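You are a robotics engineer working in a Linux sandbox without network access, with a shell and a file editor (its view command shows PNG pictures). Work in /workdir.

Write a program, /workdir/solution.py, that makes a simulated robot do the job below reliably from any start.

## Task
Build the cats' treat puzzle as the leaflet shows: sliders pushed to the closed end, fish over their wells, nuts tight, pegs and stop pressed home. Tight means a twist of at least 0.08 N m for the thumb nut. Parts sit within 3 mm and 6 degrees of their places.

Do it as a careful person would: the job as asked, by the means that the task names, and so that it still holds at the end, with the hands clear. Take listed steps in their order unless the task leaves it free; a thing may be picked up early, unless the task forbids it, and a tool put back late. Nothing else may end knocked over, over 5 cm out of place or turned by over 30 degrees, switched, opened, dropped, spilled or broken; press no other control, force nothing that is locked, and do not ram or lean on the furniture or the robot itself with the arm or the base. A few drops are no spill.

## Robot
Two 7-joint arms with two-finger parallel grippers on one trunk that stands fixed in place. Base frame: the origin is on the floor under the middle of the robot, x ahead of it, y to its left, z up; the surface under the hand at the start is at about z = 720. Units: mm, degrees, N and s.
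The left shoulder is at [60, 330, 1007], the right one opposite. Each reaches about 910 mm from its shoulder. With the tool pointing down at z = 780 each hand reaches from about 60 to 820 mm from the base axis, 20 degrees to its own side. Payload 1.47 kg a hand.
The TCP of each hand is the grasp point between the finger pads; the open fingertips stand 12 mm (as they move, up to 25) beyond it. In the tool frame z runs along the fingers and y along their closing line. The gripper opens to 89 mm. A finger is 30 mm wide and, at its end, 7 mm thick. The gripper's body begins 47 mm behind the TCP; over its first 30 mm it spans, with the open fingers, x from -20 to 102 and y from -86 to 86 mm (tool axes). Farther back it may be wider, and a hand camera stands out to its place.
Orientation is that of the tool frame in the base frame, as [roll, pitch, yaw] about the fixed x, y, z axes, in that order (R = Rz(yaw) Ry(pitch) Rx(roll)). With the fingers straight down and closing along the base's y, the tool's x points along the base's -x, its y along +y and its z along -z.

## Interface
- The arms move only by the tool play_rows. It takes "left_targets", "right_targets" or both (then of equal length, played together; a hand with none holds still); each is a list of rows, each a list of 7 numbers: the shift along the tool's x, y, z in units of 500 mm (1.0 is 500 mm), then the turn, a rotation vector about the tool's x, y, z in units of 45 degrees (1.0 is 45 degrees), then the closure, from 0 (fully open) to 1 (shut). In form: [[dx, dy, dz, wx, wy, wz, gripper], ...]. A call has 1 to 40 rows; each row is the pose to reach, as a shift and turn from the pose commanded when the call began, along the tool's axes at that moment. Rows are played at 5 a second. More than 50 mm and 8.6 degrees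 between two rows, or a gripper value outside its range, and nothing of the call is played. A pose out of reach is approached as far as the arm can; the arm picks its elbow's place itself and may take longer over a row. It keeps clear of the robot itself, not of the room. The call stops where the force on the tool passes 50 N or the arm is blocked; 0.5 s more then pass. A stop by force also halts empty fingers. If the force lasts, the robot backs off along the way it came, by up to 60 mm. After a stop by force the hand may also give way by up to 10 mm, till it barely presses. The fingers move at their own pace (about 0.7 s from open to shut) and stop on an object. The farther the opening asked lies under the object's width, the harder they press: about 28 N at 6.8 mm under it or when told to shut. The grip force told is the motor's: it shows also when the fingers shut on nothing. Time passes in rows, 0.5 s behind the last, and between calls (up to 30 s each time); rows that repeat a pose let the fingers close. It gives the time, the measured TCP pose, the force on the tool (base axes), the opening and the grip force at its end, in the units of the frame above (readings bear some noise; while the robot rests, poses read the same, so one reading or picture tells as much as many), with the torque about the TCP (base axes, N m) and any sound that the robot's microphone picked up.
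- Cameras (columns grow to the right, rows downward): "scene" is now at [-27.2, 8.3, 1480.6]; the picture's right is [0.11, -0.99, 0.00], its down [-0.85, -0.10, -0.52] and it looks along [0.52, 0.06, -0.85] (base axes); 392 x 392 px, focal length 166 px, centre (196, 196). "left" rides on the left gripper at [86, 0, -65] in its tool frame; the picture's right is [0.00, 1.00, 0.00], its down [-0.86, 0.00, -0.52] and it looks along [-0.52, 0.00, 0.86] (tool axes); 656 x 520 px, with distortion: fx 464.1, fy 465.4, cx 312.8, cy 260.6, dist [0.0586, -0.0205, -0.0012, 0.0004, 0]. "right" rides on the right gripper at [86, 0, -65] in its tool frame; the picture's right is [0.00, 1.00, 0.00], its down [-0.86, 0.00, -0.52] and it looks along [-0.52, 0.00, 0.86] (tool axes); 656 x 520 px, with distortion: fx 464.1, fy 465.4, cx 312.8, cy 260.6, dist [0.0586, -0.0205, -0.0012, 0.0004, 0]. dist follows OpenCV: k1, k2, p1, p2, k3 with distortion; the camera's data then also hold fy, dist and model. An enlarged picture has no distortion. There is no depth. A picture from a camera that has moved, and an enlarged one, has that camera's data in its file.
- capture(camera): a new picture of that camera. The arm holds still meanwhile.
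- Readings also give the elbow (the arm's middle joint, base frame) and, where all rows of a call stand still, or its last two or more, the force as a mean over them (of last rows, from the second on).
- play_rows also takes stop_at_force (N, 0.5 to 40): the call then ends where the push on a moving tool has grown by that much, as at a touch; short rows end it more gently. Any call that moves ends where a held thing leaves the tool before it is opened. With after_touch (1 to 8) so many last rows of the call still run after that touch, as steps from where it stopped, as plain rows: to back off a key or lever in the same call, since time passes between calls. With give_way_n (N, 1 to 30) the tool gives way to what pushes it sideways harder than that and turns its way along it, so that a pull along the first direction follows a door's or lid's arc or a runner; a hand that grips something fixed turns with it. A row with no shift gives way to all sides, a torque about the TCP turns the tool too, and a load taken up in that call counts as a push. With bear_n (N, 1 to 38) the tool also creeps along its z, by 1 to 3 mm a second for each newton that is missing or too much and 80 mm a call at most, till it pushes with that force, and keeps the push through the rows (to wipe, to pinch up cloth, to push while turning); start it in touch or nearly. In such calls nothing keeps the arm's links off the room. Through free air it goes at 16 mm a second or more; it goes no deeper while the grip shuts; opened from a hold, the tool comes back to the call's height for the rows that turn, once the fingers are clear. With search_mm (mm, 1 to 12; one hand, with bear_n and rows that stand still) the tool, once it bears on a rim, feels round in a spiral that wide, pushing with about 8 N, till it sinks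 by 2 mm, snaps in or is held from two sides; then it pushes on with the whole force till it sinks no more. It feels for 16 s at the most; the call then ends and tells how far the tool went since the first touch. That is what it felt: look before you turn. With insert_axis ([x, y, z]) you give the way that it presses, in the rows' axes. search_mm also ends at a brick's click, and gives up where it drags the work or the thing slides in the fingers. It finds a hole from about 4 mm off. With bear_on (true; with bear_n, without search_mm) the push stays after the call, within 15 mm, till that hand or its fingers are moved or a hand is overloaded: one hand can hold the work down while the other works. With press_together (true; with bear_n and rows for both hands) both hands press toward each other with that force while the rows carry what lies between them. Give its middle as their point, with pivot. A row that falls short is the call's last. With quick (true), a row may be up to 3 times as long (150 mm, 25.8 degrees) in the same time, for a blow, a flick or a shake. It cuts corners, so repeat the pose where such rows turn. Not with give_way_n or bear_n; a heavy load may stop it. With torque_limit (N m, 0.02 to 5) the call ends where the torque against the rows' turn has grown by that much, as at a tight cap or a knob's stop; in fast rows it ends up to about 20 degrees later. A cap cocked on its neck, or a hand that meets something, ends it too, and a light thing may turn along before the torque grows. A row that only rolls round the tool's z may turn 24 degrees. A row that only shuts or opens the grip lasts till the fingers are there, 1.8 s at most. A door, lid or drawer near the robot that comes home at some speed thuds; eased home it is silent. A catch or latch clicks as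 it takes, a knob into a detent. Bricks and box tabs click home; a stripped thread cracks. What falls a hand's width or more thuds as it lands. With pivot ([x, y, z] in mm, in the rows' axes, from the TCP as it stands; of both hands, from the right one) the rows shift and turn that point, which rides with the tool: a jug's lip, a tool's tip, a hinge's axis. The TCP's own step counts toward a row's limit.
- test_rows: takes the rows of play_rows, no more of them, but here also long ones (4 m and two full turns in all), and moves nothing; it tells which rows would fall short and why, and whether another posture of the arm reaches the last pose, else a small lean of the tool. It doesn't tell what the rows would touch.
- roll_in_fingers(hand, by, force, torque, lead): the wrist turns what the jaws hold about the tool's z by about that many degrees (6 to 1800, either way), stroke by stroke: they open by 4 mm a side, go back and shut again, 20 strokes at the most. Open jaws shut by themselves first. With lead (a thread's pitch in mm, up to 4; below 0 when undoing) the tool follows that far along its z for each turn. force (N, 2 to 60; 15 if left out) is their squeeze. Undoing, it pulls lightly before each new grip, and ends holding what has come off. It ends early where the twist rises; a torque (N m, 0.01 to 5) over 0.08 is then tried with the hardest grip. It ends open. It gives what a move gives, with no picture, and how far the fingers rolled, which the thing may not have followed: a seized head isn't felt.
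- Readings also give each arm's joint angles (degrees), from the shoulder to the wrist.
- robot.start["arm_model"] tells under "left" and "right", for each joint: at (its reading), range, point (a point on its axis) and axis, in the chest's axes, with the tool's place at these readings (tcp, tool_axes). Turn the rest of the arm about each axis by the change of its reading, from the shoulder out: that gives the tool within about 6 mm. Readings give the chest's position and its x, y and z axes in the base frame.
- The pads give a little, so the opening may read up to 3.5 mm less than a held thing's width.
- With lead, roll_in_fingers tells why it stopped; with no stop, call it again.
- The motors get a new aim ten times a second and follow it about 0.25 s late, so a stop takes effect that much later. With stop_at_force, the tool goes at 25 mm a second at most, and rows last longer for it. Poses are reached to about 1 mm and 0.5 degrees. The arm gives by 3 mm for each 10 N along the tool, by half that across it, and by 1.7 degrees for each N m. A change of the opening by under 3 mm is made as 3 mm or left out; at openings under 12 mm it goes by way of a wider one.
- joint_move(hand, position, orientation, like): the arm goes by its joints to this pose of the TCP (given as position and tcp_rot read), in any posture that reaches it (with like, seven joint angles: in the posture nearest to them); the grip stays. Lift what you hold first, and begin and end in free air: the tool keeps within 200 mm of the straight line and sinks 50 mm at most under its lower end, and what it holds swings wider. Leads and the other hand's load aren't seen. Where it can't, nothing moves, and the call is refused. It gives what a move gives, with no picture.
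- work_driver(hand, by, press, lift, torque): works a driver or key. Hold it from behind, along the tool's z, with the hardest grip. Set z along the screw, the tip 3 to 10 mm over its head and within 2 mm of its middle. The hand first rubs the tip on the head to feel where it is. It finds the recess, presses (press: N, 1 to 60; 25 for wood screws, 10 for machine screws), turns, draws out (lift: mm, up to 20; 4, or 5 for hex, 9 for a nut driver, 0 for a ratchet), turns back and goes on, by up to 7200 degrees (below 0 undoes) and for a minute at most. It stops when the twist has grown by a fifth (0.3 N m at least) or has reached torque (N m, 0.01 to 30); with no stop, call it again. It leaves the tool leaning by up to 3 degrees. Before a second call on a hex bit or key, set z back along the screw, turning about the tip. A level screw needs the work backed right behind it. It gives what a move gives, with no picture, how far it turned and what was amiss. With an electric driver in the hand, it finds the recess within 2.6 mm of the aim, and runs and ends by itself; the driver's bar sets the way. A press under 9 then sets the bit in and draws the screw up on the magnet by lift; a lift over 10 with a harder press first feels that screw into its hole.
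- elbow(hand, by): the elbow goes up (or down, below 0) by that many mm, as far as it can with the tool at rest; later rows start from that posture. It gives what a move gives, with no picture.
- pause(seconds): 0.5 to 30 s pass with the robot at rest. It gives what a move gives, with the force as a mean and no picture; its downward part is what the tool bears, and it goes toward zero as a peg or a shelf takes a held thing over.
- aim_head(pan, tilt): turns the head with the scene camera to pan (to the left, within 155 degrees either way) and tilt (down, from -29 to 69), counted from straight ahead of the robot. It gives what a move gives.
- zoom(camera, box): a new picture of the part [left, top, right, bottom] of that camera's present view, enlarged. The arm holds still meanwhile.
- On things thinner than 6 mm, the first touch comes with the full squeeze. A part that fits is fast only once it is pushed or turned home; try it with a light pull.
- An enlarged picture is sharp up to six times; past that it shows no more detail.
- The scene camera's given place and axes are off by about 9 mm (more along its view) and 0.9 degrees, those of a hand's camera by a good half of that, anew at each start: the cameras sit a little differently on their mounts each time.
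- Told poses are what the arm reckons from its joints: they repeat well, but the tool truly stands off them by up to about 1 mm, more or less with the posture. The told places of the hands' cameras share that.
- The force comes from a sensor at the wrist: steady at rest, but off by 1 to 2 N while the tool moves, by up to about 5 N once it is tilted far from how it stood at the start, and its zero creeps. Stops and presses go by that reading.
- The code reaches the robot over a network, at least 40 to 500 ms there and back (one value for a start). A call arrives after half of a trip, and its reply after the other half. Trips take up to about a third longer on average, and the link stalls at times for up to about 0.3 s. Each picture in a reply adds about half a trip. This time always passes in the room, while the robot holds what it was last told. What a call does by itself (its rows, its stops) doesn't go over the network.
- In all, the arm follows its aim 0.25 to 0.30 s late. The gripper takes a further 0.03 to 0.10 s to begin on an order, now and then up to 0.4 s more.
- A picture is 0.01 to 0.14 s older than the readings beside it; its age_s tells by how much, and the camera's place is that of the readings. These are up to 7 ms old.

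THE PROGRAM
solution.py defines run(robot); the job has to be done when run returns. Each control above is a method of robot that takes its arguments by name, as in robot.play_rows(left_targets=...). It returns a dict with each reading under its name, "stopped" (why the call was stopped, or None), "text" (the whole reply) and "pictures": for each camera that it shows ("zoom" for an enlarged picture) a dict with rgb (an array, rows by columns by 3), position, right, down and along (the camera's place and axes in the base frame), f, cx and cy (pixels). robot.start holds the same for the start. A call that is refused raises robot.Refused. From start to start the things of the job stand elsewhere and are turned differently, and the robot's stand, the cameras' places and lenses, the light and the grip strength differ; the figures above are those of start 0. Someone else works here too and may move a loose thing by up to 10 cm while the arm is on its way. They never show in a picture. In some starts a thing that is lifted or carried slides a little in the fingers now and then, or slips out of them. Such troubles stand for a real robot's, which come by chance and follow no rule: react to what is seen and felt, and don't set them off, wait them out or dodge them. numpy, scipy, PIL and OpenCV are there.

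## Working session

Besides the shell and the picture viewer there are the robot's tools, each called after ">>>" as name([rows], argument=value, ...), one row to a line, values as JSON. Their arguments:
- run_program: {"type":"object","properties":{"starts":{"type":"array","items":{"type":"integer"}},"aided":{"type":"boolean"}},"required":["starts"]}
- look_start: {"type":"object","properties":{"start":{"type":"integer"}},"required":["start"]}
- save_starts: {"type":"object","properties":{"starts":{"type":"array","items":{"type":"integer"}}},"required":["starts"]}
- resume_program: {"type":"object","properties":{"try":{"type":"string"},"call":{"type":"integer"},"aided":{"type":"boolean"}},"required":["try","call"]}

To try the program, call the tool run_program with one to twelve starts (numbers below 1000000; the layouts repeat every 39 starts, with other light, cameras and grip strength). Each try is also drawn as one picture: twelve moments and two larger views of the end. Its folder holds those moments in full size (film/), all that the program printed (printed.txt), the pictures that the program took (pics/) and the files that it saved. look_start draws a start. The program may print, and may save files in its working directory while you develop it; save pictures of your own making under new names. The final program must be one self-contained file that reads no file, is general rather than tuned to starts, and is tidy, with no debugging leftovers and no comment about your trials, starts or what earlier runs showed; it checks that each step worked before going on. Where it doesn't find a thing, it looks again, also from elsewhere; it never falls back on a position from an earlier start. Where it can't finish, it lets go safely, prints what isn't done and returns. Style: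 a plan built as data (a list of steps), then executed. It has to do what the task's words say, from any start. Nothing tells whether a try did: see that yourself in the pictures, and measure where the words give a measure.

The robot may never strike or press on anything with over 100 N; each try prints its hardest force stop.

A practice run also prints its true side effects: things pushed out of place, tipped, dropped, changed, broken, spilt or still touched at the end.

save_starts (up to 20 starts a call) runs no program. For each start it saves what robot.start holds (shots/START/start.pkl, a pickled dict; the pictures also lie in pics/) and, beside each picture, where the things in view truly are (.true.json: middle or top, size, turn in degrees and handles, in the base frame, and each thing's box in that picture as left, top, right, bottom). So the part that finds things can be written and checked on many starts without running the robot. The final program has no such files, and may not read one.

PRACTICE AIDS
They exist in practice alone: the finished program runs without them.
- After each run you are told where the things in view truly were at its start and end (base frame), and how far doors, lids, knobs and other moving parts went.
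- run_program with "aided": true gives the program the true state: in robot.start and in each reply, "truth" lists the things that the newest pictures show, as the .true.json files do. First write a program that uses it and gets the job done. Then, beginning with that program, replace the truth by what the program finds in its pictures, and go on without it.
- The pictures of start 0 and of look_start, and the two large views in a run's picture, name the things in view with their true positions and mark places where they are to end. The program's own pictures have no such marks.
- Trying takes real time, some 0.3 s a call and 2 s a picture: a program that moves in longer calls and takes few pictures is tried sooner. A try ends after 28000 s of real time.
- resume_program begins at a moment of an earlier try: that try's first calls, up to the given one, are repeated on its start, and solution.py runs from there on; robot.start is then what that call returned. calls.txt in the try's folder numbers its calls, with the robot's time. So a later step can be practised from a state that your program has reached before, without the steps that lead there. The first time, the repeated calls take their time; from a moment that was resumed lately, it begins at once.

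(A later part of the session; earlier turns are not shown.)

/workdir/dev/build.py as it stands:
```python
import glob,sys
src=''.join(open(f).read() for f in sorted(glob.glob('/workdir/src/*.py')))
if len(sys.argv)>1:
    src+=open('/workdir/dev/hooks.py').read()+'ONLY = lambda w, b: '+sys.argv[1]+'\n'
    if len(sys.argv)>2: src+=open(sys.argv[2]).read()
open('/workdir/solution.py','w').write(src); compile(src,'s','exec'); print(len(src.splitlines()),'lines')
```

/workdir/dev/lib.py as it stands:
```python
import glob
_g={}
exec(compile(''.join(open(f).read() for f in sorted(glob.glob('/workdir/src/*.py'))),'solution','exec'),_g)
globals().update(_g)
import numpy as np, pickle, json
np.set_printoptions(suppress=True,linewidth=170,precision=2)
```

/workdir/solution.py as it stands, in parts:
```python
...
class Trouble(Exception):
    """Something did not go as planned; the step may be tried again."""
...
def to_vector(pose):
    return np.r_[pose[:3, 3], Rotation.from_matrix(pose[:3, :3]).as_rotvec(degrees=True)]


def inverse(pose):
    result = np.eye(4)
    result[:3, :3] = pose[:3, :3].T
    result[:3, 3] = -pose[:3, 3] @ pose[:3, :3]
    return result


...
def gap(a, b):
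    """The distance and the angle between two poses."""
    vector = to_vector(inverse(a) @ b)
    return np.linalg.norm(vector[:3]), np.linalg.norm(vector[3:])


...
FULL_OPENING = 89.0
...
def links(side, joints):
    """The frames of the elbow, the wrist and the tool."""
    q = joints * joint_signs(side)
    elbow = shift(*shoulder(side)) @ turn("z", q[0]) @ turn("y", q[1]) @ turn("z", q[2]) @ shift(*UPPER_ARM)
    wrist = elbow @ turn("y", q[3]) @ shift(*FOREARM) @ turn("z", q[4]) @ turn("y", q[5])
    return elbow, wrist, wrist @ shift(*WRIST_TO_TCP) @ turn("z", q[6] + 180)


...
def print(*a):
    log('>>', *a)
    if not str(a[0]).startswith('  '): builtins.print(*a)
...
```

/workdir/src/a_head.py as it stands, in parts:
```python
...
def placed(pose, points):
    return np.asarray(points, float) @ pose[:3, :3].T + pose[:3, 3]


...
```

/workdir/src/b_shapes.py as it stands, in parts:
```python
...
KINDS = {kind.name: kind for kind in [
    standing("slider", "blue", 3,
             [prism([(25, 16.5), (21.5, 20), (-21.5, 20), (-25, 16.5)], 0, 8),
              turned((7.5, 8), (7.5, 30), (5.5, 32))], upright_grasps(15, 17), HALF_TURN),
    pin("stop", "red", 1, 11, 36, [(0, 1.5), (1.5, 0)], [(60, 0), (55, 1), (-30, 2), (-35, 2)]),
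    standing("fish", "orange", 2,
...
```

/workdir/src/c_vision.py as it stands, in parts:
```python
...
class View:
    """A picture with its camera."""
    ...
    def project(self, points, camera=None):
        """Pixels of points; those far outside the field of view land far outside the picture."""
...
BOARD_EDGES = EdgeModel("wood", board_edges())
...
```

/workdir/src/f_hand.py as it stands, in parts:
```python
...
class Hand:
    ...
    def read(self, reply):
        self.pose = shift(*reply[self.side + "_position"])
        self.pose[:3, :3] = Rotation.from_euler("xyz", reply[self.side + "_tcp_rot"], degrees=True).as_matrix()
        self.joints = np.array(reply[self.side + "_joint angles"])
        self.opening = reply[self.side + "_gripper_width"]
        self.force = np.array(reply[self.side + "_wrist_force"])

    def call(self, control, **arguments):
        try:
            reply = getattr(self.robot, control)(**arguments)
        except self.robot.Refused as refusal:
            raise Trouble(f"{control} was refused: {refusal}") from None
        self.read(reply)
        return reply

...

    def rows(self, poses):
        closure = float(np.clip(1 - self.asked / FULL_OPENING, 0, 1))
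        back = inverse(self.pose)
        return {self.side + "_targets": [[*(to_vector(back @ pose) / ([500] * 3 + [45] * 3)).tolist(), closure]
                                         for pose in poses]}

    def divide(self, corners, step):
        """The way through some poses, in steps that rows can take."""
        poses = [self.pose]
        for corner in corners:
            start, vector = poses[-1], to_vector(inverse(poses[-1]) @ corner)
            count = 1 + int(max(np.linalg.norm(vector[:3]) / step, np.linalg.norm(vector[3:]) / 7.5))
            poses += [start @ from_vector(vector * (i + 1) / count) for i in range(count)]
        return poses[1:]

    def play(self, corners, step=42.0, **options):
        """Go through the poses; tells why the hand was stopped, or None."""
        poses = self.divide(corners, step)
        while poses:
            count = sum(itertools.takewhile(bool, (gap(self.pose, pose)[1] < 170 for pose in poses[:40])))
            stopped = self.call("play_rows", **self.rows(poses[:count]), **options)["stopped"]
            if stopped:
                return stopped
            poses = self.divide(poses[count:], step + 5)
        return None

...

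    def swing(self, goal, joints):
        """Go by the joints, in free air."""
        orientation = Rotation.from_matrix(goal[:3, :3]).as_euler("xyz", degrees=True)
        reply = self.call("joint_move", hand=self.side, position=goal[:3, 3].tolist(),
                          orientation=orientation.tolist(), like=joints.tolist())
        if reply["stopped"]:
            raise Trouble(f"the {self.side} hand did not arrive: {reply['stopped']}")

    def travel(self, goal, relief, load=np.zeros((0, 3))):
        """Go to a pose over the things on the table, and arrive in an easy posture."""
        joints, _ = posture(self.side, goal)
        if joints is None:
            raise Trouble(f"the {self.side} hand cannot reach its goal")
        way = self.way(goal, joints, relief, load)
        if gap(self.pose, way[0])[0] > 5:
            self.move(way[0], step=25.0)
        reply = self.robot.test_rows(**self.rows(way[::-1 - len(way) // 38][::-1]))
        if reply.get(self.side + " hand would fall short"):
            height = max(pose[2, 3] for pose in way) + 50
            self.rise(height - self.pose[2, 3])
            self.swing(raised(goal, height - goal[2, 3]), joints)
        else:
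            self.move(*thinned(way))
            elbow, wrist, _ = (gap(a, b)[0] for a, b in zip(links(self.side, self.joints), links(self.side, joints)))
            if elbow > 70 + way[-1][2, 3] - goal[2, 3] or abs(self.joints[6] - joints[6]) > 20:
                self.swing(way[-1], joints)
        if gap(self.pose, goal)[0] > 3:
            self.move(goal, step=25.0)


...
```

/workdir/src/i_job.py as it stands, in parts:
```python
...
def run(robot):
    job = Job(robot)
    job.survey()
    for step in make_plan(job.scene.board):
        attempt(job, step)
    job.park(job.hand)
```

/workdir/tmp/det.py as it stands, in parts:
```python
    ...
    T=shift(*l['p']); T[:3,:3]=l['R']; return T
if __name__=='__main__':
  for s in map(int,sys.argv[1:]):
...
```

>>> run_program(starts=[8,10,1])

```text
start 8: the program ran to its end; ended at 39 s after 25 calls; force stops 0; side effects: none; picture: runs/008_start8/film.png
truly, at the start (base frame, mm): puzzle board middle [602.0, 48.0, 744.0], turned -91.0 degrees; blue slider middle [433.0, -172.0, 736.0], turned -99.0 degrees; blue slider middle [530.0, -158.0, 736.0], turned -89.0 degrees; blue slider middle [638.0, -162.0, 736.0], turned -98.0 degrees; teal cup middle [690.0, 375.0, 747.0], turned 71.0 degrees; cup lid middle [435.0, 341.0, 733.0], turned -74.0 degrees; yellow cup middle [436.0, -83.0, 741.0], turned -87.0 degrees; cup lid middle [539.0, 335.0, 733.0], turned -86.0 degrees; pink cup middle [596.0, 465.0, 736.0], turned 9.0 degrees; cup lid middle [617.0, 310.0, 733.0], turned -99.0 degrees; orange fish middle [436.0, -266.0, 725.0], turned -92.0 degrees; orange fish middle [543.0, -267.0, 725.0], turned -126.0 degrees; green peg middle [770.0, 14.0, 728.0], turned 58.0 degrees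; green peg middle [730.0, -170.0, 728.0], turned 46.0 degrees; green peg middle [908.0, -246.0, 728.0], turned 22.0 degrees; green peg middle [595.0, -382.0, 728.0], turned -40.0 degrees
truly, at the end (base frame, mm): puzzle board middle [602.0, 48.0, 744.0], turned -91.0 degrees; blue slider middle [433.0, -172.0, 736.0], turned -99.0 degrees; blue slider middle [530.0, -158.0, 736.0], turned -89.0 degrees; blue slider middle [638.0, -162.0, 736.0], turned -98.0 degrees; teal cup middle [690.0, 375.0, 747.0], turned 71.0 degrees; cup lid middle [435.0, 341.0, 733.0], turned -74.0 degrees; yellow cup middle [436.0, -83.0, 741.0], turned -87.0 degrees; cup lid middle [539.0, 335.0, 733.0], turned -86.0 degrees; pink cup middle [596.0, 465.0, 736.0], turned 9.0 degrees; cup lid middle [617.0, 310.0, 733.0], turned -99.0 degrees; orange fish middle [436.0, -266.0, 725.0], turned -92.0 degrees; orange fish middle [543.0, -267.0, 725.0], turned -126.0 degrees
^^^^^^^^^^^^^^^^^^^^^^^
  File "solution.py", line 1162, in look_at
    hand.travel(tool, relief, self.load())
    ~~~~~~~~~~~^^^^^^^^^^^^^^^^^^^^^^^^^^^
  File "solution.py", line 939, in travel
    self.swing(raised(goal, height - goal[2, 3]), joints)
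    ~~~~~~~~~~^^^^^^^^^^^^^^^^^^^^^^^^^^^^^^^^^^^^^^^^^^^
  File "solution.py", line 922, in swing
    reply = self.call("joint_move", hand=self.side, position=goal[:3, 3].tolist(),
                      orientation=orientation.tolist(), like=joints.tolist())
  File "solution.py", line 842, in call
    raise Trouble(f"{control} was refused: {refusal}") from None
<run_path>.Trouble: joint_move was refused: it found no way there; nothing moved

sim 39 real 140

start 10: the program ran to its end; ended at 38 s after 25 calls; force stops 0; side effects: none; picture: runs/008_start10/film.png
truly, at the start (base frame, mm): puzzle board middle [570.0, 100.0, 744.0], turned -90.0 degrees; blue slider middle [409.0, -71.0, 736.0], turned -68.0 degrees; blue slider middle [464.0, -162.0, 736.0], turned -96.0 degrees; blue slider middle [531.0, -119.0, 736.0], turned -68.0 degrees; teal cup middle [737.0, 358.0, 747.0], turned -101.0 degrees; cup lid middle [412.0, 304.0, 733.0], turned -119.0 degrees; yellow cup middle [394.0, 219.0, 741.0], turned 24.0 degrees; cup lid middle [456.0, 429.0, 733.0], turned -95.0 degrees; pink cup middle [719.0, 505.0, 736.0], turned 61.0 degrees; cup lid middle [590.0, 381.0, 733.0], turned -81.0 degrees; orange fish middle [411.0, -264.0, 725.0], turned 116.0 degrees; orange fish middle [533.0, -238.0, 725.0], turned -91.0 degrees; green peg middle [746.0, -80.0, 728.0], turned 100.0 degrees; green peg middle [751.0, -367.0, 728.0], turned 47.0 degrees; green peg middle [793.0, -190.0, 728.0], turned 161.0 degrees; green peg middle [570.0, -414.0, 728.0], turned -141.0 degrees
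truly, at the end (base frame, mm): puzzle board middle [570.0, 100.0, 744.0], turned -90.0 degrees; blue slider middle [409.0, -71.0, 736.0], turned -68.0 degrees; blue slider middle [464.0, -162.0, 736.0], turned -96.0 degrees; blue slider middle [531.0, -119.0, 736.0], turned -68.0 degrees; teal cup middle [737.0, 358.0, 747.0], turned -101.0 degrees; cup lid middle [412.0, 304.0, 733.0], turned -119.0 degrees; yellow cup middle [394.0, 219.0, 741.0], turned 24.0 degrees; cup lid middle [456.0, 429.0, 733.0], turned -95.0 degrees; pink cup middle [719.0, 505.0, 736.0], turned 61.0 degrees; cup lid middle [590.0, 381.0, 733.0], turned -81.0 degrees; orange fish middle [411.0, -264.0, 725.0], turned 116.0 degrees; orange fish middle [533.0, -238.0, 725.0], turned -91.0 degrees; green peg middle [570.0, -414.0, 728.0], turned -141.0 degrees; green peg middle [537.0, -344.0, 728.0], turned -5.0 degrees
^^^^^^^^^^^^^^^^^^^^^^^
  File "solution.py", line 1162, in look_at
    hand.travel(tool, relief, self.load())
    ~~~~~~~~~~~^^^^^^^^^^^^^^^^^^^^^^^^^^^
  File "solution.py", line 939, in travel
    self.swing(raised(goal, height - goal[2, 3]), joints)
    ~~~~~~~~~~^^^^^^^^^^^^^^^^^^^^^^^^^^^^^^^^^^^^^^^^^^^
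  File "solution.py", line 922, in swing
    reply = self.call("joint_move", hand=self.side, position=goal[:3, 3].tolist(),
                      orientation=orientation.tolist(), like=joints.tolist())
  File "solution.py", line 842, in call
    raise Trouble(f"{control} was refused: {refusal}") from None
<run_path>.Trouble: joint_move was refused: it found no way there; nothing moved

sim 38 real 140

start 1: the program ran to its end; ended at 39 s after 25 calls; force stops 0; side effects: none; picture: runs/008_start1/film.png
truly, at the start (base frame, mm): puzzle board middle [555.0, 101.0, 744.0], turned 85.0 degrees; blue slider middle [409.0, -133.0, 736.0], turned -80.0 degrees; blue slider middle [480.0, -112.0, 736.0], turned -103.0 degrees; blue slider middle [556.0, -134.0, 736.0], turned -95.0 degrees; teal cup middle [380.0, 127.0, 747.0], turned 21.0 degrees; cup lid middle [398.0, 335.0, 733.0], turned -178.0 degrees; yellow cup middle [438.0, 526.0, 741.0], turned -145.0 degrees; cup lid middle [398.0, 423.0, 733.0], turned -60.0 degrees; pink cup middle [374.0, 228.0, 736.0], turned -97.0 degrees; cup lid middle [602.0, 418.0, 733.0], turned 8.0 degrees; orange fish middle [383.0, -243.0, 725.0], turned -91.0 degrees; orange fish middle [469.0, -240.0, 725.0], turned 62.0 degrees; green peg middle [735.0, -235.0, 728.0], turned 77.0 degrees; green peg middle [727.0, -106.0, 728.0], turned -67.0 degrees; green peg middle [620.0, -165.0, 728.0], turned 146.0 degrees; green peg middle [610.0, -105.0, 728.0], turned -99.0 degrees
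truly, at the end (base frame, mm): puzzle board middle [555.0, 101.0, 744.0], turned 85.0 degrees; blue slider middle [409.0, -133.0, 736.0], turned -80.0 degrees; blue slider middle [480.0, -112.0, 736.0], turned -103.0 degrees; blue slider middle [556.0, -134.0, 736.0], turned -95.0 degrees; teal cup middle [380.0, 127.0, 747.0], turned 21.0 degrees; cup lid middle [398.0, 335.0, 733.0], turned -178.0 degrees; yellow cup middle [438.0, 526.0, 741.0], turned -145.0 degrees; cup lid middle [398.0, 423.0, 733.0], turned -60.0 degrees; pink cup middle [374.0, 228.0, 736.0], turned -97.0 degrees; cup lid middle [602.0, 418.0, 733.0], turned 8.0 degrees; orange fish middle [383.0, -243.0, 725.0], turned -91.0 degrees; orange fish middle [469.0, -240.0, 725.0], turned 62.0 degrees; thumb nut middle [604.0, 331.0, 728.0], turned -20.0 degrees
^^^^^^^^^^^^^^^^^^^^^^^
  File "solution.py", line 1162, in look_at
    hand.travel(tool, relief, self.load())
    ~~~~~~~~~~~^^^^^^^^^^^^^^^^^^^^^^^^^^^
  File "solution.py", line 939, in travel
    self.swing(raised(goal, height - goal[2, 3]), joints)
    ~~~~~~~~~~^^^^^^^^^^^^^^^^^^^^^^^^^^^^^^^^^^^^^^^^^^^
  File "solution.py", line 922, in swing
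    reply = self.call("joint_move", hand=self.side, position=goal[:3, 3].tolist(),
                      orientation=orientation.tolist(), like=joints.tolist())
  File "solution.py", line 842, in call
    raise Trouble(f"{control} was refused: {refusal}") from None
<run_path>.Trouble: joint_move was refused: it found no way there; nothing moved

sim 38 real 137
```

```bash
cd /workdir && cut -c1-420 runs/008_start8/log.txt | head -32; wc -l src/*
```

```text
   #1 test right hand would fall short: row 26, 27, 28, 29, 30, 31, 32 (row 26: the arm would meet the robot's body; short by 6.0 mm and 136.0 degrees; another posture of the arm reaches the last pose)
   #2 t3 play r n4  p[450.6, -101.8, 1067.8] f[-0.2, 0.0, -0.3] w88.8 q[26, -5, 4, 106, 0, 79, -150]  
   #3 t7 join r n0  p[280.0, -560.1, 1067.5] f[0.0, 0.3, -0.5] w88.8 q[-46, -40, -1, 138, 0, 72, -1]  
   #4 t8 play r n3  p[280.0, -560.1, 1010.6] f[0.5, 0.1, -0.3] w88.8 q[-45, -40, -1, 147, 0, 63, -1]  
   #6 t12 play l n13  p[526.3, 36.3, 1007.1] f[0.2, -0.1, 0.0] w88.8 q[48, 23, -24, 81, 15, 86, -145]  
   #7 capture left
   #9 t17 play l n16  p[582.7, 42.6, 983.0] f[-0.2, 0.1, -0.1] w88.8 q[52, 21, -35, 94, 34, 65, -83]  
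   #10 capture left
   #12 t22 play l n18  p[523.5, 46.3, 1026.2] f[0.5, -0.1, 0.2] w88.8 q[86, -7, -47, 123, -42, 41, 67]  
   #13 capture left
  edges wood q0.38 [-13.7  -7.5   0. ] yaw 0.58
  edges wood q0.40 [ -5.1 -10.    0. ] yaw 0.55
  edges wood q0.71 [-1.4 -1.6  0. ] yaw 0.70
   #15 t27 play l n11  p[669.8, 376.8, 1052.8] f[0.2, -0.6, 0.0] w88.8 q[53, 12, -62, 106, 17, 41, -11]  
   #16 capture left
   #18 t31 play l n12  p[378.3, 396.8, 1050.5] f[0.7, -0.4, 0.0] w88.8 q[15, -58, -20, 154, -27, 57, 22]  
   #19 t33 join l n0  p[379.3, 395.8, 1051.6] f[0.6, -0.1, 0.2] w88.8 q[-11, -54, 0, 155, 0, 52, 0]  
   #20 capture left
   #22 t36 play l n9  p[279.4, 559.7, 1010.4] f[0.2, -0.3, 0.1] w88.8 q[-32, -42, -11, 147, -9, 64, 7]  
   #23 test right hand would fall short: row 24, 25, 26, 27, 28, 29 (row 24: joint 7 at its end (1 is at the shoulder); short by 3.0 mm and 40.0 degrees; another posture of the arm reaches the last pose)
   #24 t39 play r n6  p[280.3, -559.5, 1120.6] f[0.1, -0.6, -0.3] w88.8 q[-46, -39, 0, 128, 0, 80, -1]  
   #25 joint_move REFUSED it found no way there; nothing moved
Traceback (most recent call last):
  File "solution.py", line 1586, in run
    try: _run(_Proxy(robot))
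         ~~~~^^^^^^^^^^^^^^^
  File "solution.py", line 1516, in run
    job.survey()
    ~~~~~~~~~~^^
  File "solution.py", line 1556, in g
    r = f(self, *a, **k); after(self, r, *a); return r
  File "solution.py", line 1207, in survey
   99 src/a_head.py
```

```bash
cd /workdir && python - <<'E'
s=open('src/f_hand.py').read()
a=s.index('    def rows(self'); b=s.index('    def divide')
s=s[:a]+'''    def rows(self, poses):
        """The rows that lead through poses; their turn may grow past half a circle."""
        closure = float(np.clip(1 - self.asked / FULL_OPENING, 0, 1))
        rows, turned_by = [], np.zeros(3)
        for pose in poses:
            offset, short_way = np.split(to_vector(inverse(self.pose) @ pose), 2)
            long_way = short_way * (1 - 360 / max(np.linalg.norm(short_way), 1e-6))
            turned_by = min(short_way, long_way, key=lambda vector: np.linalg.norm(vector - turned_by))
            rows.append([*(offset / 500).tolist(), *(turned_by / 45).tolist(), closure])
        return {self.side + "_targets": rows}

'''+s[b:]
s=s.replace('''            count = sum(itertools.takewhile(bool, (gap(self.pose, pose)[1] < 170 for pose in poses[:40])))
            stopped = self.call("play_rows", **self.rows(poses[:count]), **options)["stopped"]''','''            stopped = self.call("play_rows", **self.rows(poses[:40]), **options)["stopped"]''').replace("poses[count:]","poses[40:]")
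a=s.index('    def swing'); b=s.index('    def travel')
s=s[:a]+'''    def swing(self, goal, joints):
        """Go by the joints, in free air and in stages."""
        stages = np.linspace(self.joints, joints, 2 + int(abs(joints - self.joints).max() / 80))[1:]
        for stage, pose in zip(stages, [links(self.side, stage)[2] for stage in stages[:-1]] + [goal]):
            orientation = Rotation.from_matrix(pose[:3, :3]).as_euler("xyz", degrees=True)
            stopped = self.call("joint_move", hand=self.side, position=pose[:3, 3].tolist(),
                                orientation=orientation.tolist(), like=stage.tolist())["stopped"]
            if stopped:
                raise Trouble(f"the {self.side} hand did not arrive: {stopped}")

'''+s[b:]
open('src/f_hand.py','w').write(s)
E
python dev/build.py "any(k in w for k in (('slider 1','slider 2','stop') if abs(b[0,3]-602)<8 else ('fish 1','nut 1','teal') if abs(b[0,3]-570)<8 else ('peg 1','peg 2')))"
cat > /tmp/undef.py <<'E'
import ast,builtins,sys
t=ast.parse(open('/workdir/solution.py').read())
defined=set(dir(builtins)); used={}
for n in ast.walk(t):
    if isinstance(n,(ast.FunctionDef,ast.ClassDef)): defined.add(n.name)
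    elif isinstance(n,ast.arg): defined.add(n.arg)
    elif isinstance(n,ast.alias): defined.add((n.asname or n.name).split('.')[0])
    elif isinstance(n,ast.ExceptHandler) and n.name: defined.add(n.name)
    elif isinstance(n,ast.Name):
        if isinstance(n.ctx,ast.Load): used[n.id]=n.lineno
        else: defined.add(n.id)
attrs={n.attr for n in ast.walk(t) if isinstance(n,ast.Attribute)}
print('undefined',{k:v for k,v in used.items() if k not in defined}); print('unused',[d for d in defined-set(dir(builtins)) if d not in used and d not in attrs])
E
cp /tmp/undef.py dev/undef.py; python dev/undef.py
```

```text
1596 lines
undefined {}
unused ['least_squares', 'CLOSER_LOOK', '_', '__getattr__', '_PICS']
```

>>> run_program(starts=[8,10,1])

```text
start 8: the program ran to its end; ended at 441 s after 212 calls; force stops 0; side effects: none; picture: runs/009_start8/film.png
truly, at the start (base frame, mm): puzzle board middle [602.0, 48.0, 744.0], turned -91.0 degrees; blue slider middle [433.0, -172.0, 736.0], turned -99.0 degrees; blue slider middle [530.0, -158.0, 736.0], turned -89.0 degrees; blue slider middle [638.0, -162.0, 736.0], turned -98.0 degrees; teal cup middle [690.0, 375.0, 747.0], turned 71.0 degrees; cup lid middle [435.0, 341.0, 733.0], turned -74.0 degrees; yellow cup middle [436.0, -83.0, 741.0], turned -87.0 degrees; cup lid middle [539.0, 335.0, 733.0], turned -86.0 degrees; pink cup middle [596.0, 465.0, 736.0], turned 9.0 degrees; cup lid middle [617.0, 310.0, 733.0], turned -99.0 degrees; orange fish middle [436.0, -266.0, 725.0], turned -92.0 degrees; orange fish middle [543.0, -267.0, 725.0], turned -126.0 degrees; green peg middle [770.0, 14.0, 728.0], turned 58.0 degrees; green peg middle [730.0, -170.0, 728.0], turned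 46.0 degrees; green peg middle [908.0, -246.0, 728.0], turned 22.0 degrees; green peg middle [595.0, -382.0, 728.0], turned -40.0 degrees
truly, at the end (base frame, mm): puzzle board middle [601.0, 48.0, 744.0], turned -91.0 degrees; blue slider middle [451.0, -33.0, 734.0], turned -136.0 degrees; blue slider middle [522.0, -128.0, 745.0], turned -91.0 degrees; blue slider middle [519.0, -82.0, 765.0], turned -117.0 degrees; teal cup middle [690.0, 375.0, 747.0], turned 71.0 degrees; cup lid middle [435.0, 341.0, 733.0], turned -74.0 degrees; yellow cup middle [435.0, -84.0, 741.0], turned -86.0 degrees; cup lid middle [539.0, 335.0, 733.0], turned -86.0 degrees; pink cup middle [596.0, 465.0, 736.0], turned 9.0 degrees; cup lid middle [617.0, 310.0, 733.0], turned -99.0 degrees; orange fish middle [436.0, -266.0, 725.0], turned -92.0 degrees; orange fish middle [543.0, -267.0, 725.0], turned -126.0 degrees; green peg middle [770.0, 14.0, 728.0], turned 58.0 degrees; thumb nut middle [747.0, 120.0, 728.0], turned -120.0 degrees
slider 1 to the closed end: the slider is not where it was
slider 1 to the closed end: the slider does not go in
slider 1 to the closed end: the slider does not go in
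slider 2 to the closed end: the slider does not go in
slider 2 to the closed end: the slider is not where it was
slider 2 to the closed end: the slider is not where it was
stop into its hole: the stop does not go in
stop into its hole: the stop is not where it was
stop into its hole: the stop is not seen in the fingers
sim 441 real 1400

start 10: the program ran to its end; ended at 532 s after 248 calls; force stops 0; side effects: none; picture: runs/009_start10/film.png
truly, at the start (base frame, mm): puzzle board middle [570.0, 100.0, 744.0], turned -90.0 degrees; blue slider middle [409.0, -71.0, 736.0], turned -68.0 degrees; blue slider middle [464.0, -162.0, 736.0], turned -96.0 degrees; blue slider middle [531.0, -119.0, 736.0], turned -68.0 degrees; teal cup middle [737.0, 358.0, 747.0], turned -101.0 degrees; cup lid middle [412.0, 304.0, 733.0], turned -119.0 degrees; yellow cup middle [394.0, 219.0, 741.0], turned 24.0 degrees; cup lid middle [456.0, 429.0, 733.0], turned -95.0 degrees; pink cup middle [719.0, 505.0, 736.0], turned 61.0 degrees; cup lid middle [590.0, 381.0, 733.0], turned -81.0 degrees; orange fish middle [411.0, -264.0, 725.0], turned 116.0 degrees; orange fish middle [533.0, -238.0, 725.0], turned -91.0 degrees; green peg middle [746.0, -80.0, 728.0], turned 100.0 degrees; green peg middle [751.0, -367.0, 728.0], turned 47.0 degrees; green peg middle [793.0, -190.0, 728.0], turned 161.0 degrees; green peg middle [570.0, -414.0, 728.0], turned -141.0 degrees
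truly, at the end (base frame, mm): puzzle board middle [570.0, 101.0, 744.0], turned -90.0 degrees; blue slider middle [409.0, -71.0, 736.0], turned -68.0 degrees; blue slider middle [464.0, -162.0, 736.0], turned -96.0 degrees; blue slider middle [531.0, -119.0, 736.0], turned -68.0 degrees; teal cup middle [646.0, 174.0, 776.0], turned -101.0 degrees; cup lid middle [412.0, 304.0, 733.0], turned -119.0 degrees; yellow cup middle [392.0, 214.0, 741.0], turned 23.0 degrees; cup lid middle [456.0, 429.0, 733.0], turned -95.0 degrees; pink cup middle [719.0, 505.0, 736.0], turned 61.0 degrees; cup lid middle [641.0, 227.0, 764.0], turned -74.0 degrees; orange fish middle [411.0, -264.0, 725.0], turned 116.0 degrees; orange fish middle [533.0, -238.0, 725.0], turned -91.0 degrees; thumb nut middle [566.0, 236.0, 768.0], turned 11.0 degrees; thumb nut middle [633.0, 216.0, 743.0], turned 88.0 degrees
fish 1 on its stud: the fish was not gripped
fish 1 on its stud: the fish was not gripped
fish 1 on its stud: the fish was not gripped
nut 1 tight: the nut is not seen in the fingers
teal cup into its recess: the teal cup does not go in
teal cup into its recess: no teal cup was found
teal cup into its recess: no teal cup was found
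sim 532 real 1815

start 1: the program ran to its end; ended at 330 s after 147 calls; force stops 0; side effects: none; picture: runs/009_start1/film.png
truly, at the start (base frame, mm): puzzle board middle [555.0, 101.0, 744.0], turned 85.0 degrees; blue slider middle [409.0, -133.0, 736.0], turned -80.0 degrees; blue slider middle [480.0, -112.0, 736.0], turned -103.0 degrees; blue slider middle [556.0, -134.0, 736.0], turned -95.0 degrees; teal cup middle [380.0, 127.0, 747.0], turned 21.0 degrees; cup lid middle [398.0, 335.0, 733.0], turned -178.0 degrees; yellow cup middle [438.0, 526.0, 741.0], turned -145.0 degrees; cup lid middle [398.0, 423.0, 733.0], turned -60.0 degrees; pink cup middle [374.0, 228.0, 736.0], turned -97.0 degrees; cup lid middle [602.0, 418.0, 733.0], turned 8.0 degrees; orange fish middle [383.0, -243.0, 725.0], turned -91.0 degrees; orange fish middle [469.0, -240.0, 725.0], turned 62.0 degrees; green peg middle [735.0, -235.0, 728.0], turned 77.0 degrees; green peg middle [727.0, -106.0, 728.0], turned -67.0 degrees; green peg middle [620.0, -165.0, 728.0], turned 146.0 degrees; green peg middle [610.0, -105.0, 728.0], turned -99.0 degrees
truly, at the end (base frame, mm): puzzle board middle [555.0, 101.0, 744.0], turned 85.0 degrees; blue slider middle [409.0, -133.0, 736.0], turned -80.0 degrees; blue slider middle [480.0, -112.0, 736.0], turned -103.0 degrees; blue slider middle [556.0, -134.0, 736.0], turned -95.0 degrees; teal cup middle [380.0, 127.0, 747.0], turned 21.0 degrees; cup lid middle [398.0, 335.0, 733.0], turned -178.0 degrees; yellow cup middle [438.0, 526.0, 741.0], turned -145.0 degrees; cup lid middle [398.0, 423.0, 733.0], turned -60.0 degrees; pink cup middle [374.0, 228.0, 736.0], turned -97.0 degrees; cup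 lid middle [602.0, 418.0, 733.0], turned 8.0 degrees; orange fish middle [383.0, -243.0, 725.0], turned -91.0 degrees; orange fish middle [469.0, -240.0, 725.0], turned 62.0 degrees; green peg middle [574.0, 155.0, 757.0], turned 13.0 degrees; green peg middle [591.0, 232.0, 764.0], turned -119.0 degrees; green peg middle [532.0, 312.0, 728.0], turned -118.0 degrees; green peg middle [564.0, 227.0, 757.0], turned -108.0 degrees
peg 2 into its hole: the right hand did not arrive: None
peg 2 into its hole: the right hand did not arrive: stopped in row 16 (right hand): the held thing left the tool; the commanded pose is now the measured one
peg 2 into its hole: the right hand did not arrive: None
sim 330 real 1007
```

```bash
cd /workdir && sed -n '/survey/,$p' runs/009_start8/log.txt | cut -c1-330 | sed 's/the commanded pose.*//' | head -75
```

```text
 survey [601.7  48.8 720. ] -90.93829636595761 leaflet [842.  80. 720.] [array([ 2. ,  1.8, -5.3, -0.8,  0.1, -0.1]), array([ 0.6,  5.5,  5.2,  0.2, -0.1,  0.3])] {}
== slider 1 to the closed end t=70 real=198
 choose slider [ 530.3 -160.9  736. ] q0.66 right board cost 0.1 lean 0 goal [524.7 -74.  736. ]
   #38 t86 play r n16  p[529.8, -159.5, 808.1] f[0.1, -0.4, -0.1] w28.8 q[26, 19, -6, 121, 4, 41, -59]  
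   #39 capture right
>> slider 1 to the closed end: the slider is not where it was
   #40 t89 play r n3  p[530.3, -159.7, 848.7] f[-0.2, -0.4, -0.2] w28.8 q[25, 15, -6, 119, 3, 46, -58]  
 choose slider [ 585.3 -165.2  736. ] q0.56 right board cost 0.4 lean 0 goal [524.7 -74.  736. ]
   #42 t94 play r n22  p[584.4, -164.9, 807.0] f[0.3, -0.1, -0.2] w28.8 q[38, 29, -22, 108, 14, 45, 34]  
   #43 capture right
   #44 t96 play r n1  p[585.9, -164.6, 792.5] f[-0.1, 0.0, -0.3] w28.8 q[37, 30, -21, 109, 16, 44, 34]  
   #45 t98 play r n7 {'stop_at_force': 10} p[585.6, -163.5, 761.8] f[0.2, 0.1, -0.4] w28.8 q[36, 34, -20, 108, 17, 41, 33]  
   #46 t100 play r n1  p[585.6, -163.6, 762.0] f[0.0, 0.3, -0.2] w16.0 q[36, 34, -20, 108, 17, 41, 33]  
   #47 t101 play r n2  p[585.1, -164.2, 810.4] f[0.3, -0.4, -0.9] w16.0 q[37, 29, -22, 108, 14, 46, 35]  
   #49 t103 play r n4  p[525.2, -73.5, 825.0] f[-0.1, -0.1, -0.3] w16.0 q[50, 24, -23, 112, 12, 47, 51]  
   #50 t104 play r n2  p[525.0, -73.0, 799.3] f[0.3, 0.1, -0.5] w16.0 q[49, 27, -22, 113, 14, 43, 50]  
   #51 capture right
  held 3 q0.56 [ 1.1  0.4  0.   0.  -0.   0.2]
  held 6 q0.65 [ 0.7 -0.6 -0.2 -5.6  2.9  1.4]
  edges wood q0.84 [0.5 0.7 0. ] yaw 0.09
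   #52 t106 play r n1  p[525.4, -74.3, 799.7] f[-0.3, 0.0, 0.0] w16.0 q[49, 27, -22, 113, 14, 43, 50]  
   #53 t108 play r n13 {'stop_at_force': 4.0} p[525.5, -74.1, 790.9] f[-0.2, 0.3, -0.3] w16.0 q[49, 28, -21, 113, 14, 42, 50] stopped in row 7 (right hand): the force on the tool changed by as much as was asked; 
   #54 t124 play r n5 {'bear_n': 10, 'insert_axis': [0.0, -0.0, 1.0], 'search_mm': 5} p[518.8, -67.8, 783.3] f[0.2, -0.3, -0.1] w15.5 q[50, 28, -21, 114, 14, 41, 54] stopped in row 5 (right hand): it sank and bears again, or is held from two sides; 
>> slider 1 to the closed end: the slider does not go in
   #55 t125 play r n1  p[518.8, -67.8, 783.2] f[-0.1, -0.5, -0.6] w24.5 q[50, 28, -21, 114, 14, 41, 54]  
   #56 t126 play r n3  p[518.3, -67.5, 823.5] f[0.0, -0.3, 0.0] w24.5 q[51, 23, -22, 113, 11, 46, 56]  
 choose slider [ 431.6 -171.3  736. ] q0.67 right board cost 0.4 lean 0 goal [525.2 -73.3 736. ]
   #58 t130 play r n9  p[432.3, -171.1, 806.9] f[-0.1, -0.5, -0.2] w28.5 q[54, 5, -31, 142, 5, 34, 88]  
   #59 capture right
   #60 t131 play r n1  p[434.7, -171.1, 792.5] f[0.4, -0.3, -0.1] w28.5 q[54, 8, -30, 142, 7, 32, 84]  
   #61 t134 play r n7 {'stop_at_force': 10} p[432.9, -170.1, 762.7] f[0.1, 0.5, -0.4] w28.5 q[52, 13, -27, 142, 14, 27, 80]  
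   #62 t135 play r n1  p[432.8, -170.1, 762.8] f[0.0, 0.1, 0.0] w16.0 q[52, 13, -27, 142, 14, 27, 80]  
   #63 t136 play r n3  p[432.4, -170.3, 818.7] f[0.0, -0.1, -0.2] w16.0 q[54, 3, -30, 142, 3, 36, 87]  
   #65 t138 play r n4  p[525.0, -72.7, 833.4] f[-0.3, -0.2, -0.6] w16.0 q[54, 24, -27, 112, 14, 47, 80]  
   #66 t139 play r n2  p[525.4, -71.9, 809.3] f[-3.8, -1.8, 13.5] w16.0 q[52, 26, -25, 113, 16, 44, 78]  
   #67 capture right
  held 3 q0.22 [ 1.8  0.2  0.  -0.   0.   1.3]
  held 6 q0.47 [ 1.7  1.  -2.1 -3.1  5.3 -0.8]
  edges wood q0.88 [-0.8  0.1  0. ] yaw -0.25
   #68 t141 play r n1  p[527.5, -75.8, 809.4] f[-1.1, 1.7, 12.1] w16.0 q[47, 26, -22, 113, 22, 46, 71]  
   #69 t142 play r n17 {'stop_at_force': 4.0} p[527.3, -76.1, 809.3] f[0.0, -0.3, 0.0] w16.0 q[47, 26, -22, 113, 22, 45, 71] stopped in row 3 (right hand): the force on the tool changed by as much as was asked; 
   #70 t160 play r n5 {'bear_n': 10, 'insert_axis': [0.11, 0.01, 0.99], 'search_mm': 5} p[522.0, -73.2, 807.9] f[-2.7, -1.2, 8.9] w15.5 q[47, 25, -21, 114, 22, 44, 72]  {'the right tool went since the first touch': [-5.8, 2.8, -1.3]}
>> slider 1 to the closed end: the slider does not go in
   #71 t161 play r n1  p[522.2, -73.4, 808.0] f[0.3, 0.0, -0.2] w24.5 q[47, 25, -21, 114, 22, 44, 72]  
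   #72 t163 play r n2  p[520.2, -73.5, 843.3] f[-0.4, 0.3, 0.1] w24.5 q[48, 21, -22, 113, 19, 49, 74]  
== slider 2 to the closed end t=163 real=522
 choose slider [ 639.3 -161.2  736. ] q0.49 right board cost 0.2 lean 0 goal [524.3 -73.2 736. ]
   #74 t171 play r n33  p[640.3, -160.9, 807.4] f[-0.1, 0.2, -0.7] w28.5 q[14, 36, 3, 94, -2, 50, -83]  
   #75 capture right
   #76 t172 play r n1  p[637.4, -161.7, 792.6] f[-0.4, -0.5, -0.4] w28.5 q[14, 37, 2, 95, -2, 48, -80]  
   #77 t174 play r n7 {'stop_at_force': 10} p[637.7, -161.2, 762.0] f[-0.4, 0.0, -0.3] w28.5 q[14, 40, 2, 95, -2, 45, -80]  
   #78 t176 play r n1  p[637.6, -161.3, 761.9] f[-0.1, 0.1, -0.2] w15.5 q[14, 40, 2, 95, -2, 45, -80]  
   #79 t177 play r n2  p[637.5, -161.6, 810.2] f[-0.7, 0.4, -1.0] w15.5 q[14, 35, 3, 94, -2, 51, -80]  
   #81 t179 play r n5  p[523.1, -72.0, 814.8] f[0.3, -0.3, -0.4] w15.5 q[22, 23, 7, 114, -4, 44, -72]  
   #82 t180 play r n1  p[526.1, -70.2, 807.8] f[-3.4, 2.5, 10.4] w15.5 q[22, 24, 7, 113, -4, 42, -72]  
   #83 capture right
  held 3 q0.52 [-0.7  0.7  0.  -0.  -0.  -1.9]
  held 6 q0.53 [ 1.1  1.2  4.3 -0.4  2.7  0.9]
  edges wood q0.87 [-1.1 -0.5  0. ] yaw -0.04
   #84 t182 play r n1  p[525.8, -72.6, 807.5] f[0.0, 2.2, 8.6] w15.5 q[22, 24, 7, 113, -4, 43, -74]  
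   #85 t183 play r n17 {'stop_at_force': 4.0} p[525.7, -72.8, 807.5] f[-0.2, -0.6, 0.3] w15.5 q[24, 24, 5, 113, -4, 43, -74] stopped in row 3 (right hand): the force on the tool changed by as much as was asked; 
   #86 t200 play r n5 {'bear_n': 10, 'insert_axis': [0.0, -0.0, 1.0], 'search_mm': 5} p[530.5, -77.1, 796.6] f[-4.1, 1.5, 7.1] w16.0 q[22, 26, 6, 113, -4, 42, -76]  {'the right tool went since the first touch': [4.6, -4.5, -10.9]}
>> slider 2 to the closed end: the slider does not go in
   #87 t202 play r n1  p[530.2, -77.4, 796.6] f[-0.2, 0.0, -0.3] w24.5 q[22, 26, 6, 113, -4, 42, -76]  
   #88 t203 play r n3  p[530.5, -79.4, 832.2] f[-0.3, -0.3, -0.3] w24.5 q[22, 22, 7, 112, -4, 46, -76]  
   #90 t208 play r n17  p[362.5, -142.5, 1051.5] f[-0.1, 0.0, -0.6] w88.8 q[21, -48, 9, 152, 11, 48, -9]  
   #91 capture right
   #93 t212 play r n7  p[539.9, -253.3, 1051.2] f[0.0, -0.2, -0.3] w88.8 q[4, -18, 4, 132, 2, 38, -2]  
   #94 capture right
   #96 t217 play r n9  p[778.9, -155.0, 1051.9] f[-0.5, -0.3, -1.0] w88.8 q[10, 34, 6, 67, -4, 51, 2]  
   #97 capture right
   #99 t221 play r n12  p[828.9, -447.5, 1052.7] f[-0.3, -0.3, -0.7] w88.8 q[-8, 47, 0, 46, 0, 60, 0]  
   #100 capture right
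   #102 t226 play r n11  p[529.4, -510.9, 1049.9] f[-0.2, -0.3, -0.4] w88.8 q[-16, -15, -5, 130, -2, 37, 2]  
   #103 capture right
```

View /workdir/runs/009_start8/film.png

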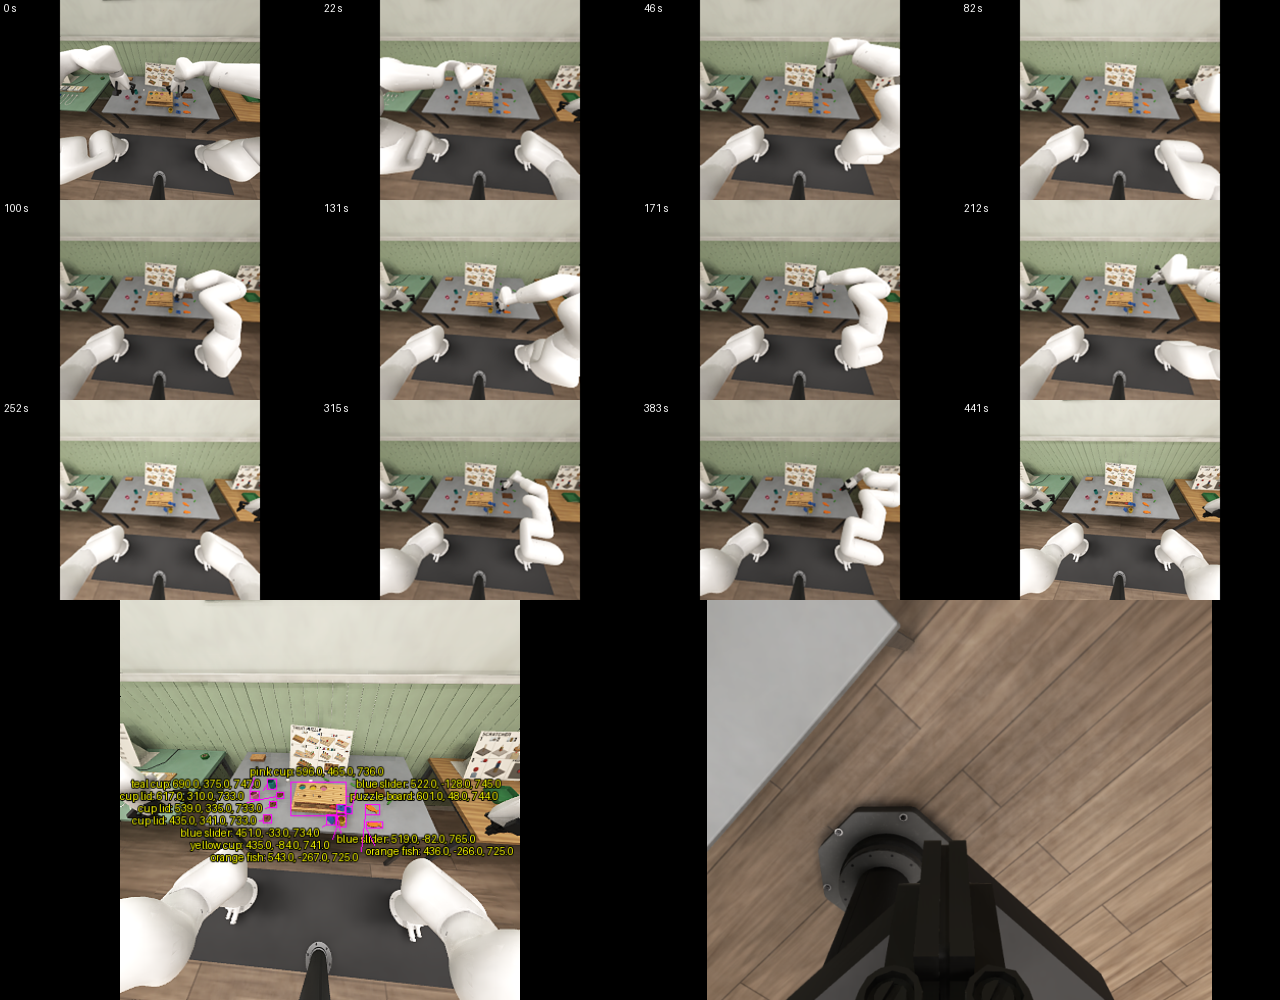

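```bash
cd /workdir && export OPENBLAS_NUM_THREADS=1 && cat > dev/show.py <<'E'
"show.py out cols scale run:n ... : saved views with the program's beliefs drawn in"
import sys; sys.path.insert(0,'/workdir/dev')
from lib import *
def outline(im,v,pieces,pose,c,z=1):
    for p in pieces:
        h=cv2.convexHull(np.round((np.clip(v.project(placed(pose,p)),-3000,3000)+.5)*z*16-8).astype('i4')); cv2.polylines(im,[h],True,c,1,cv2.LINE_AA,4)
def load(run,n):
    d=pickle.load(open(f'/workdir/runs/{run}/v{int(n):04d}.pkl','rb')); return d,View(d['pic'],d['cor'],d['gains'])
def draw(d,v,z=1):
    im=cv2.resize(v.rgb.clip(0,255).astype('u1'),None,fx=z,fy=z,interpolation=cv2.INTER_CUBIC)
    for k,p,q in d['loose']: outline(im,v,KINDS[k].pieces,p,(255,0,255),z)
    for k,p in d['built']: outline(im,v,KINDS[k].pieces,d['board']@p,(0,255,255),z)
    if d['held']: outline(im,v,KINDS[d['held']].pieces,d['tool']@inverse(d['hold']),(255,255,255),z)
    for p in v.project(placed(d['board'],BOARD_EDGES.edges[:,:3])): cv2.circle(im,tuple(((np.clip(p,-99,2000)+.5)*z).astype(int)),1,(255,0,0),-1)
    return im
if __name__=='__main__':
    out,cols,z=sys.argv[1],int(sys.argv[2]),float(sys.argv[3]); ims=[]
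    for a in sys.argv[4:]:
        if ':' in a: run,a=a.split(':')
        d,v=load(run,a); im=draw(d,v,z); cv2.putText(im,f"{run[4:]} {a} {d['caller'][-1]}",(4,16),0,.55,(255,0,0),2); ims.append(im)
    ims+=[ims[0]*0]*(-len(ims)%cols)
    cv2.imwrite(out,np.vstack([np.hstack(ims[i:i+cols]) for i in range(0,len(ims),cols)])[...,::-1])
E
python dev/show.py tmp/a.png 2 1.2 009_start8:39 43 51 59
```

```text
(no output)
```

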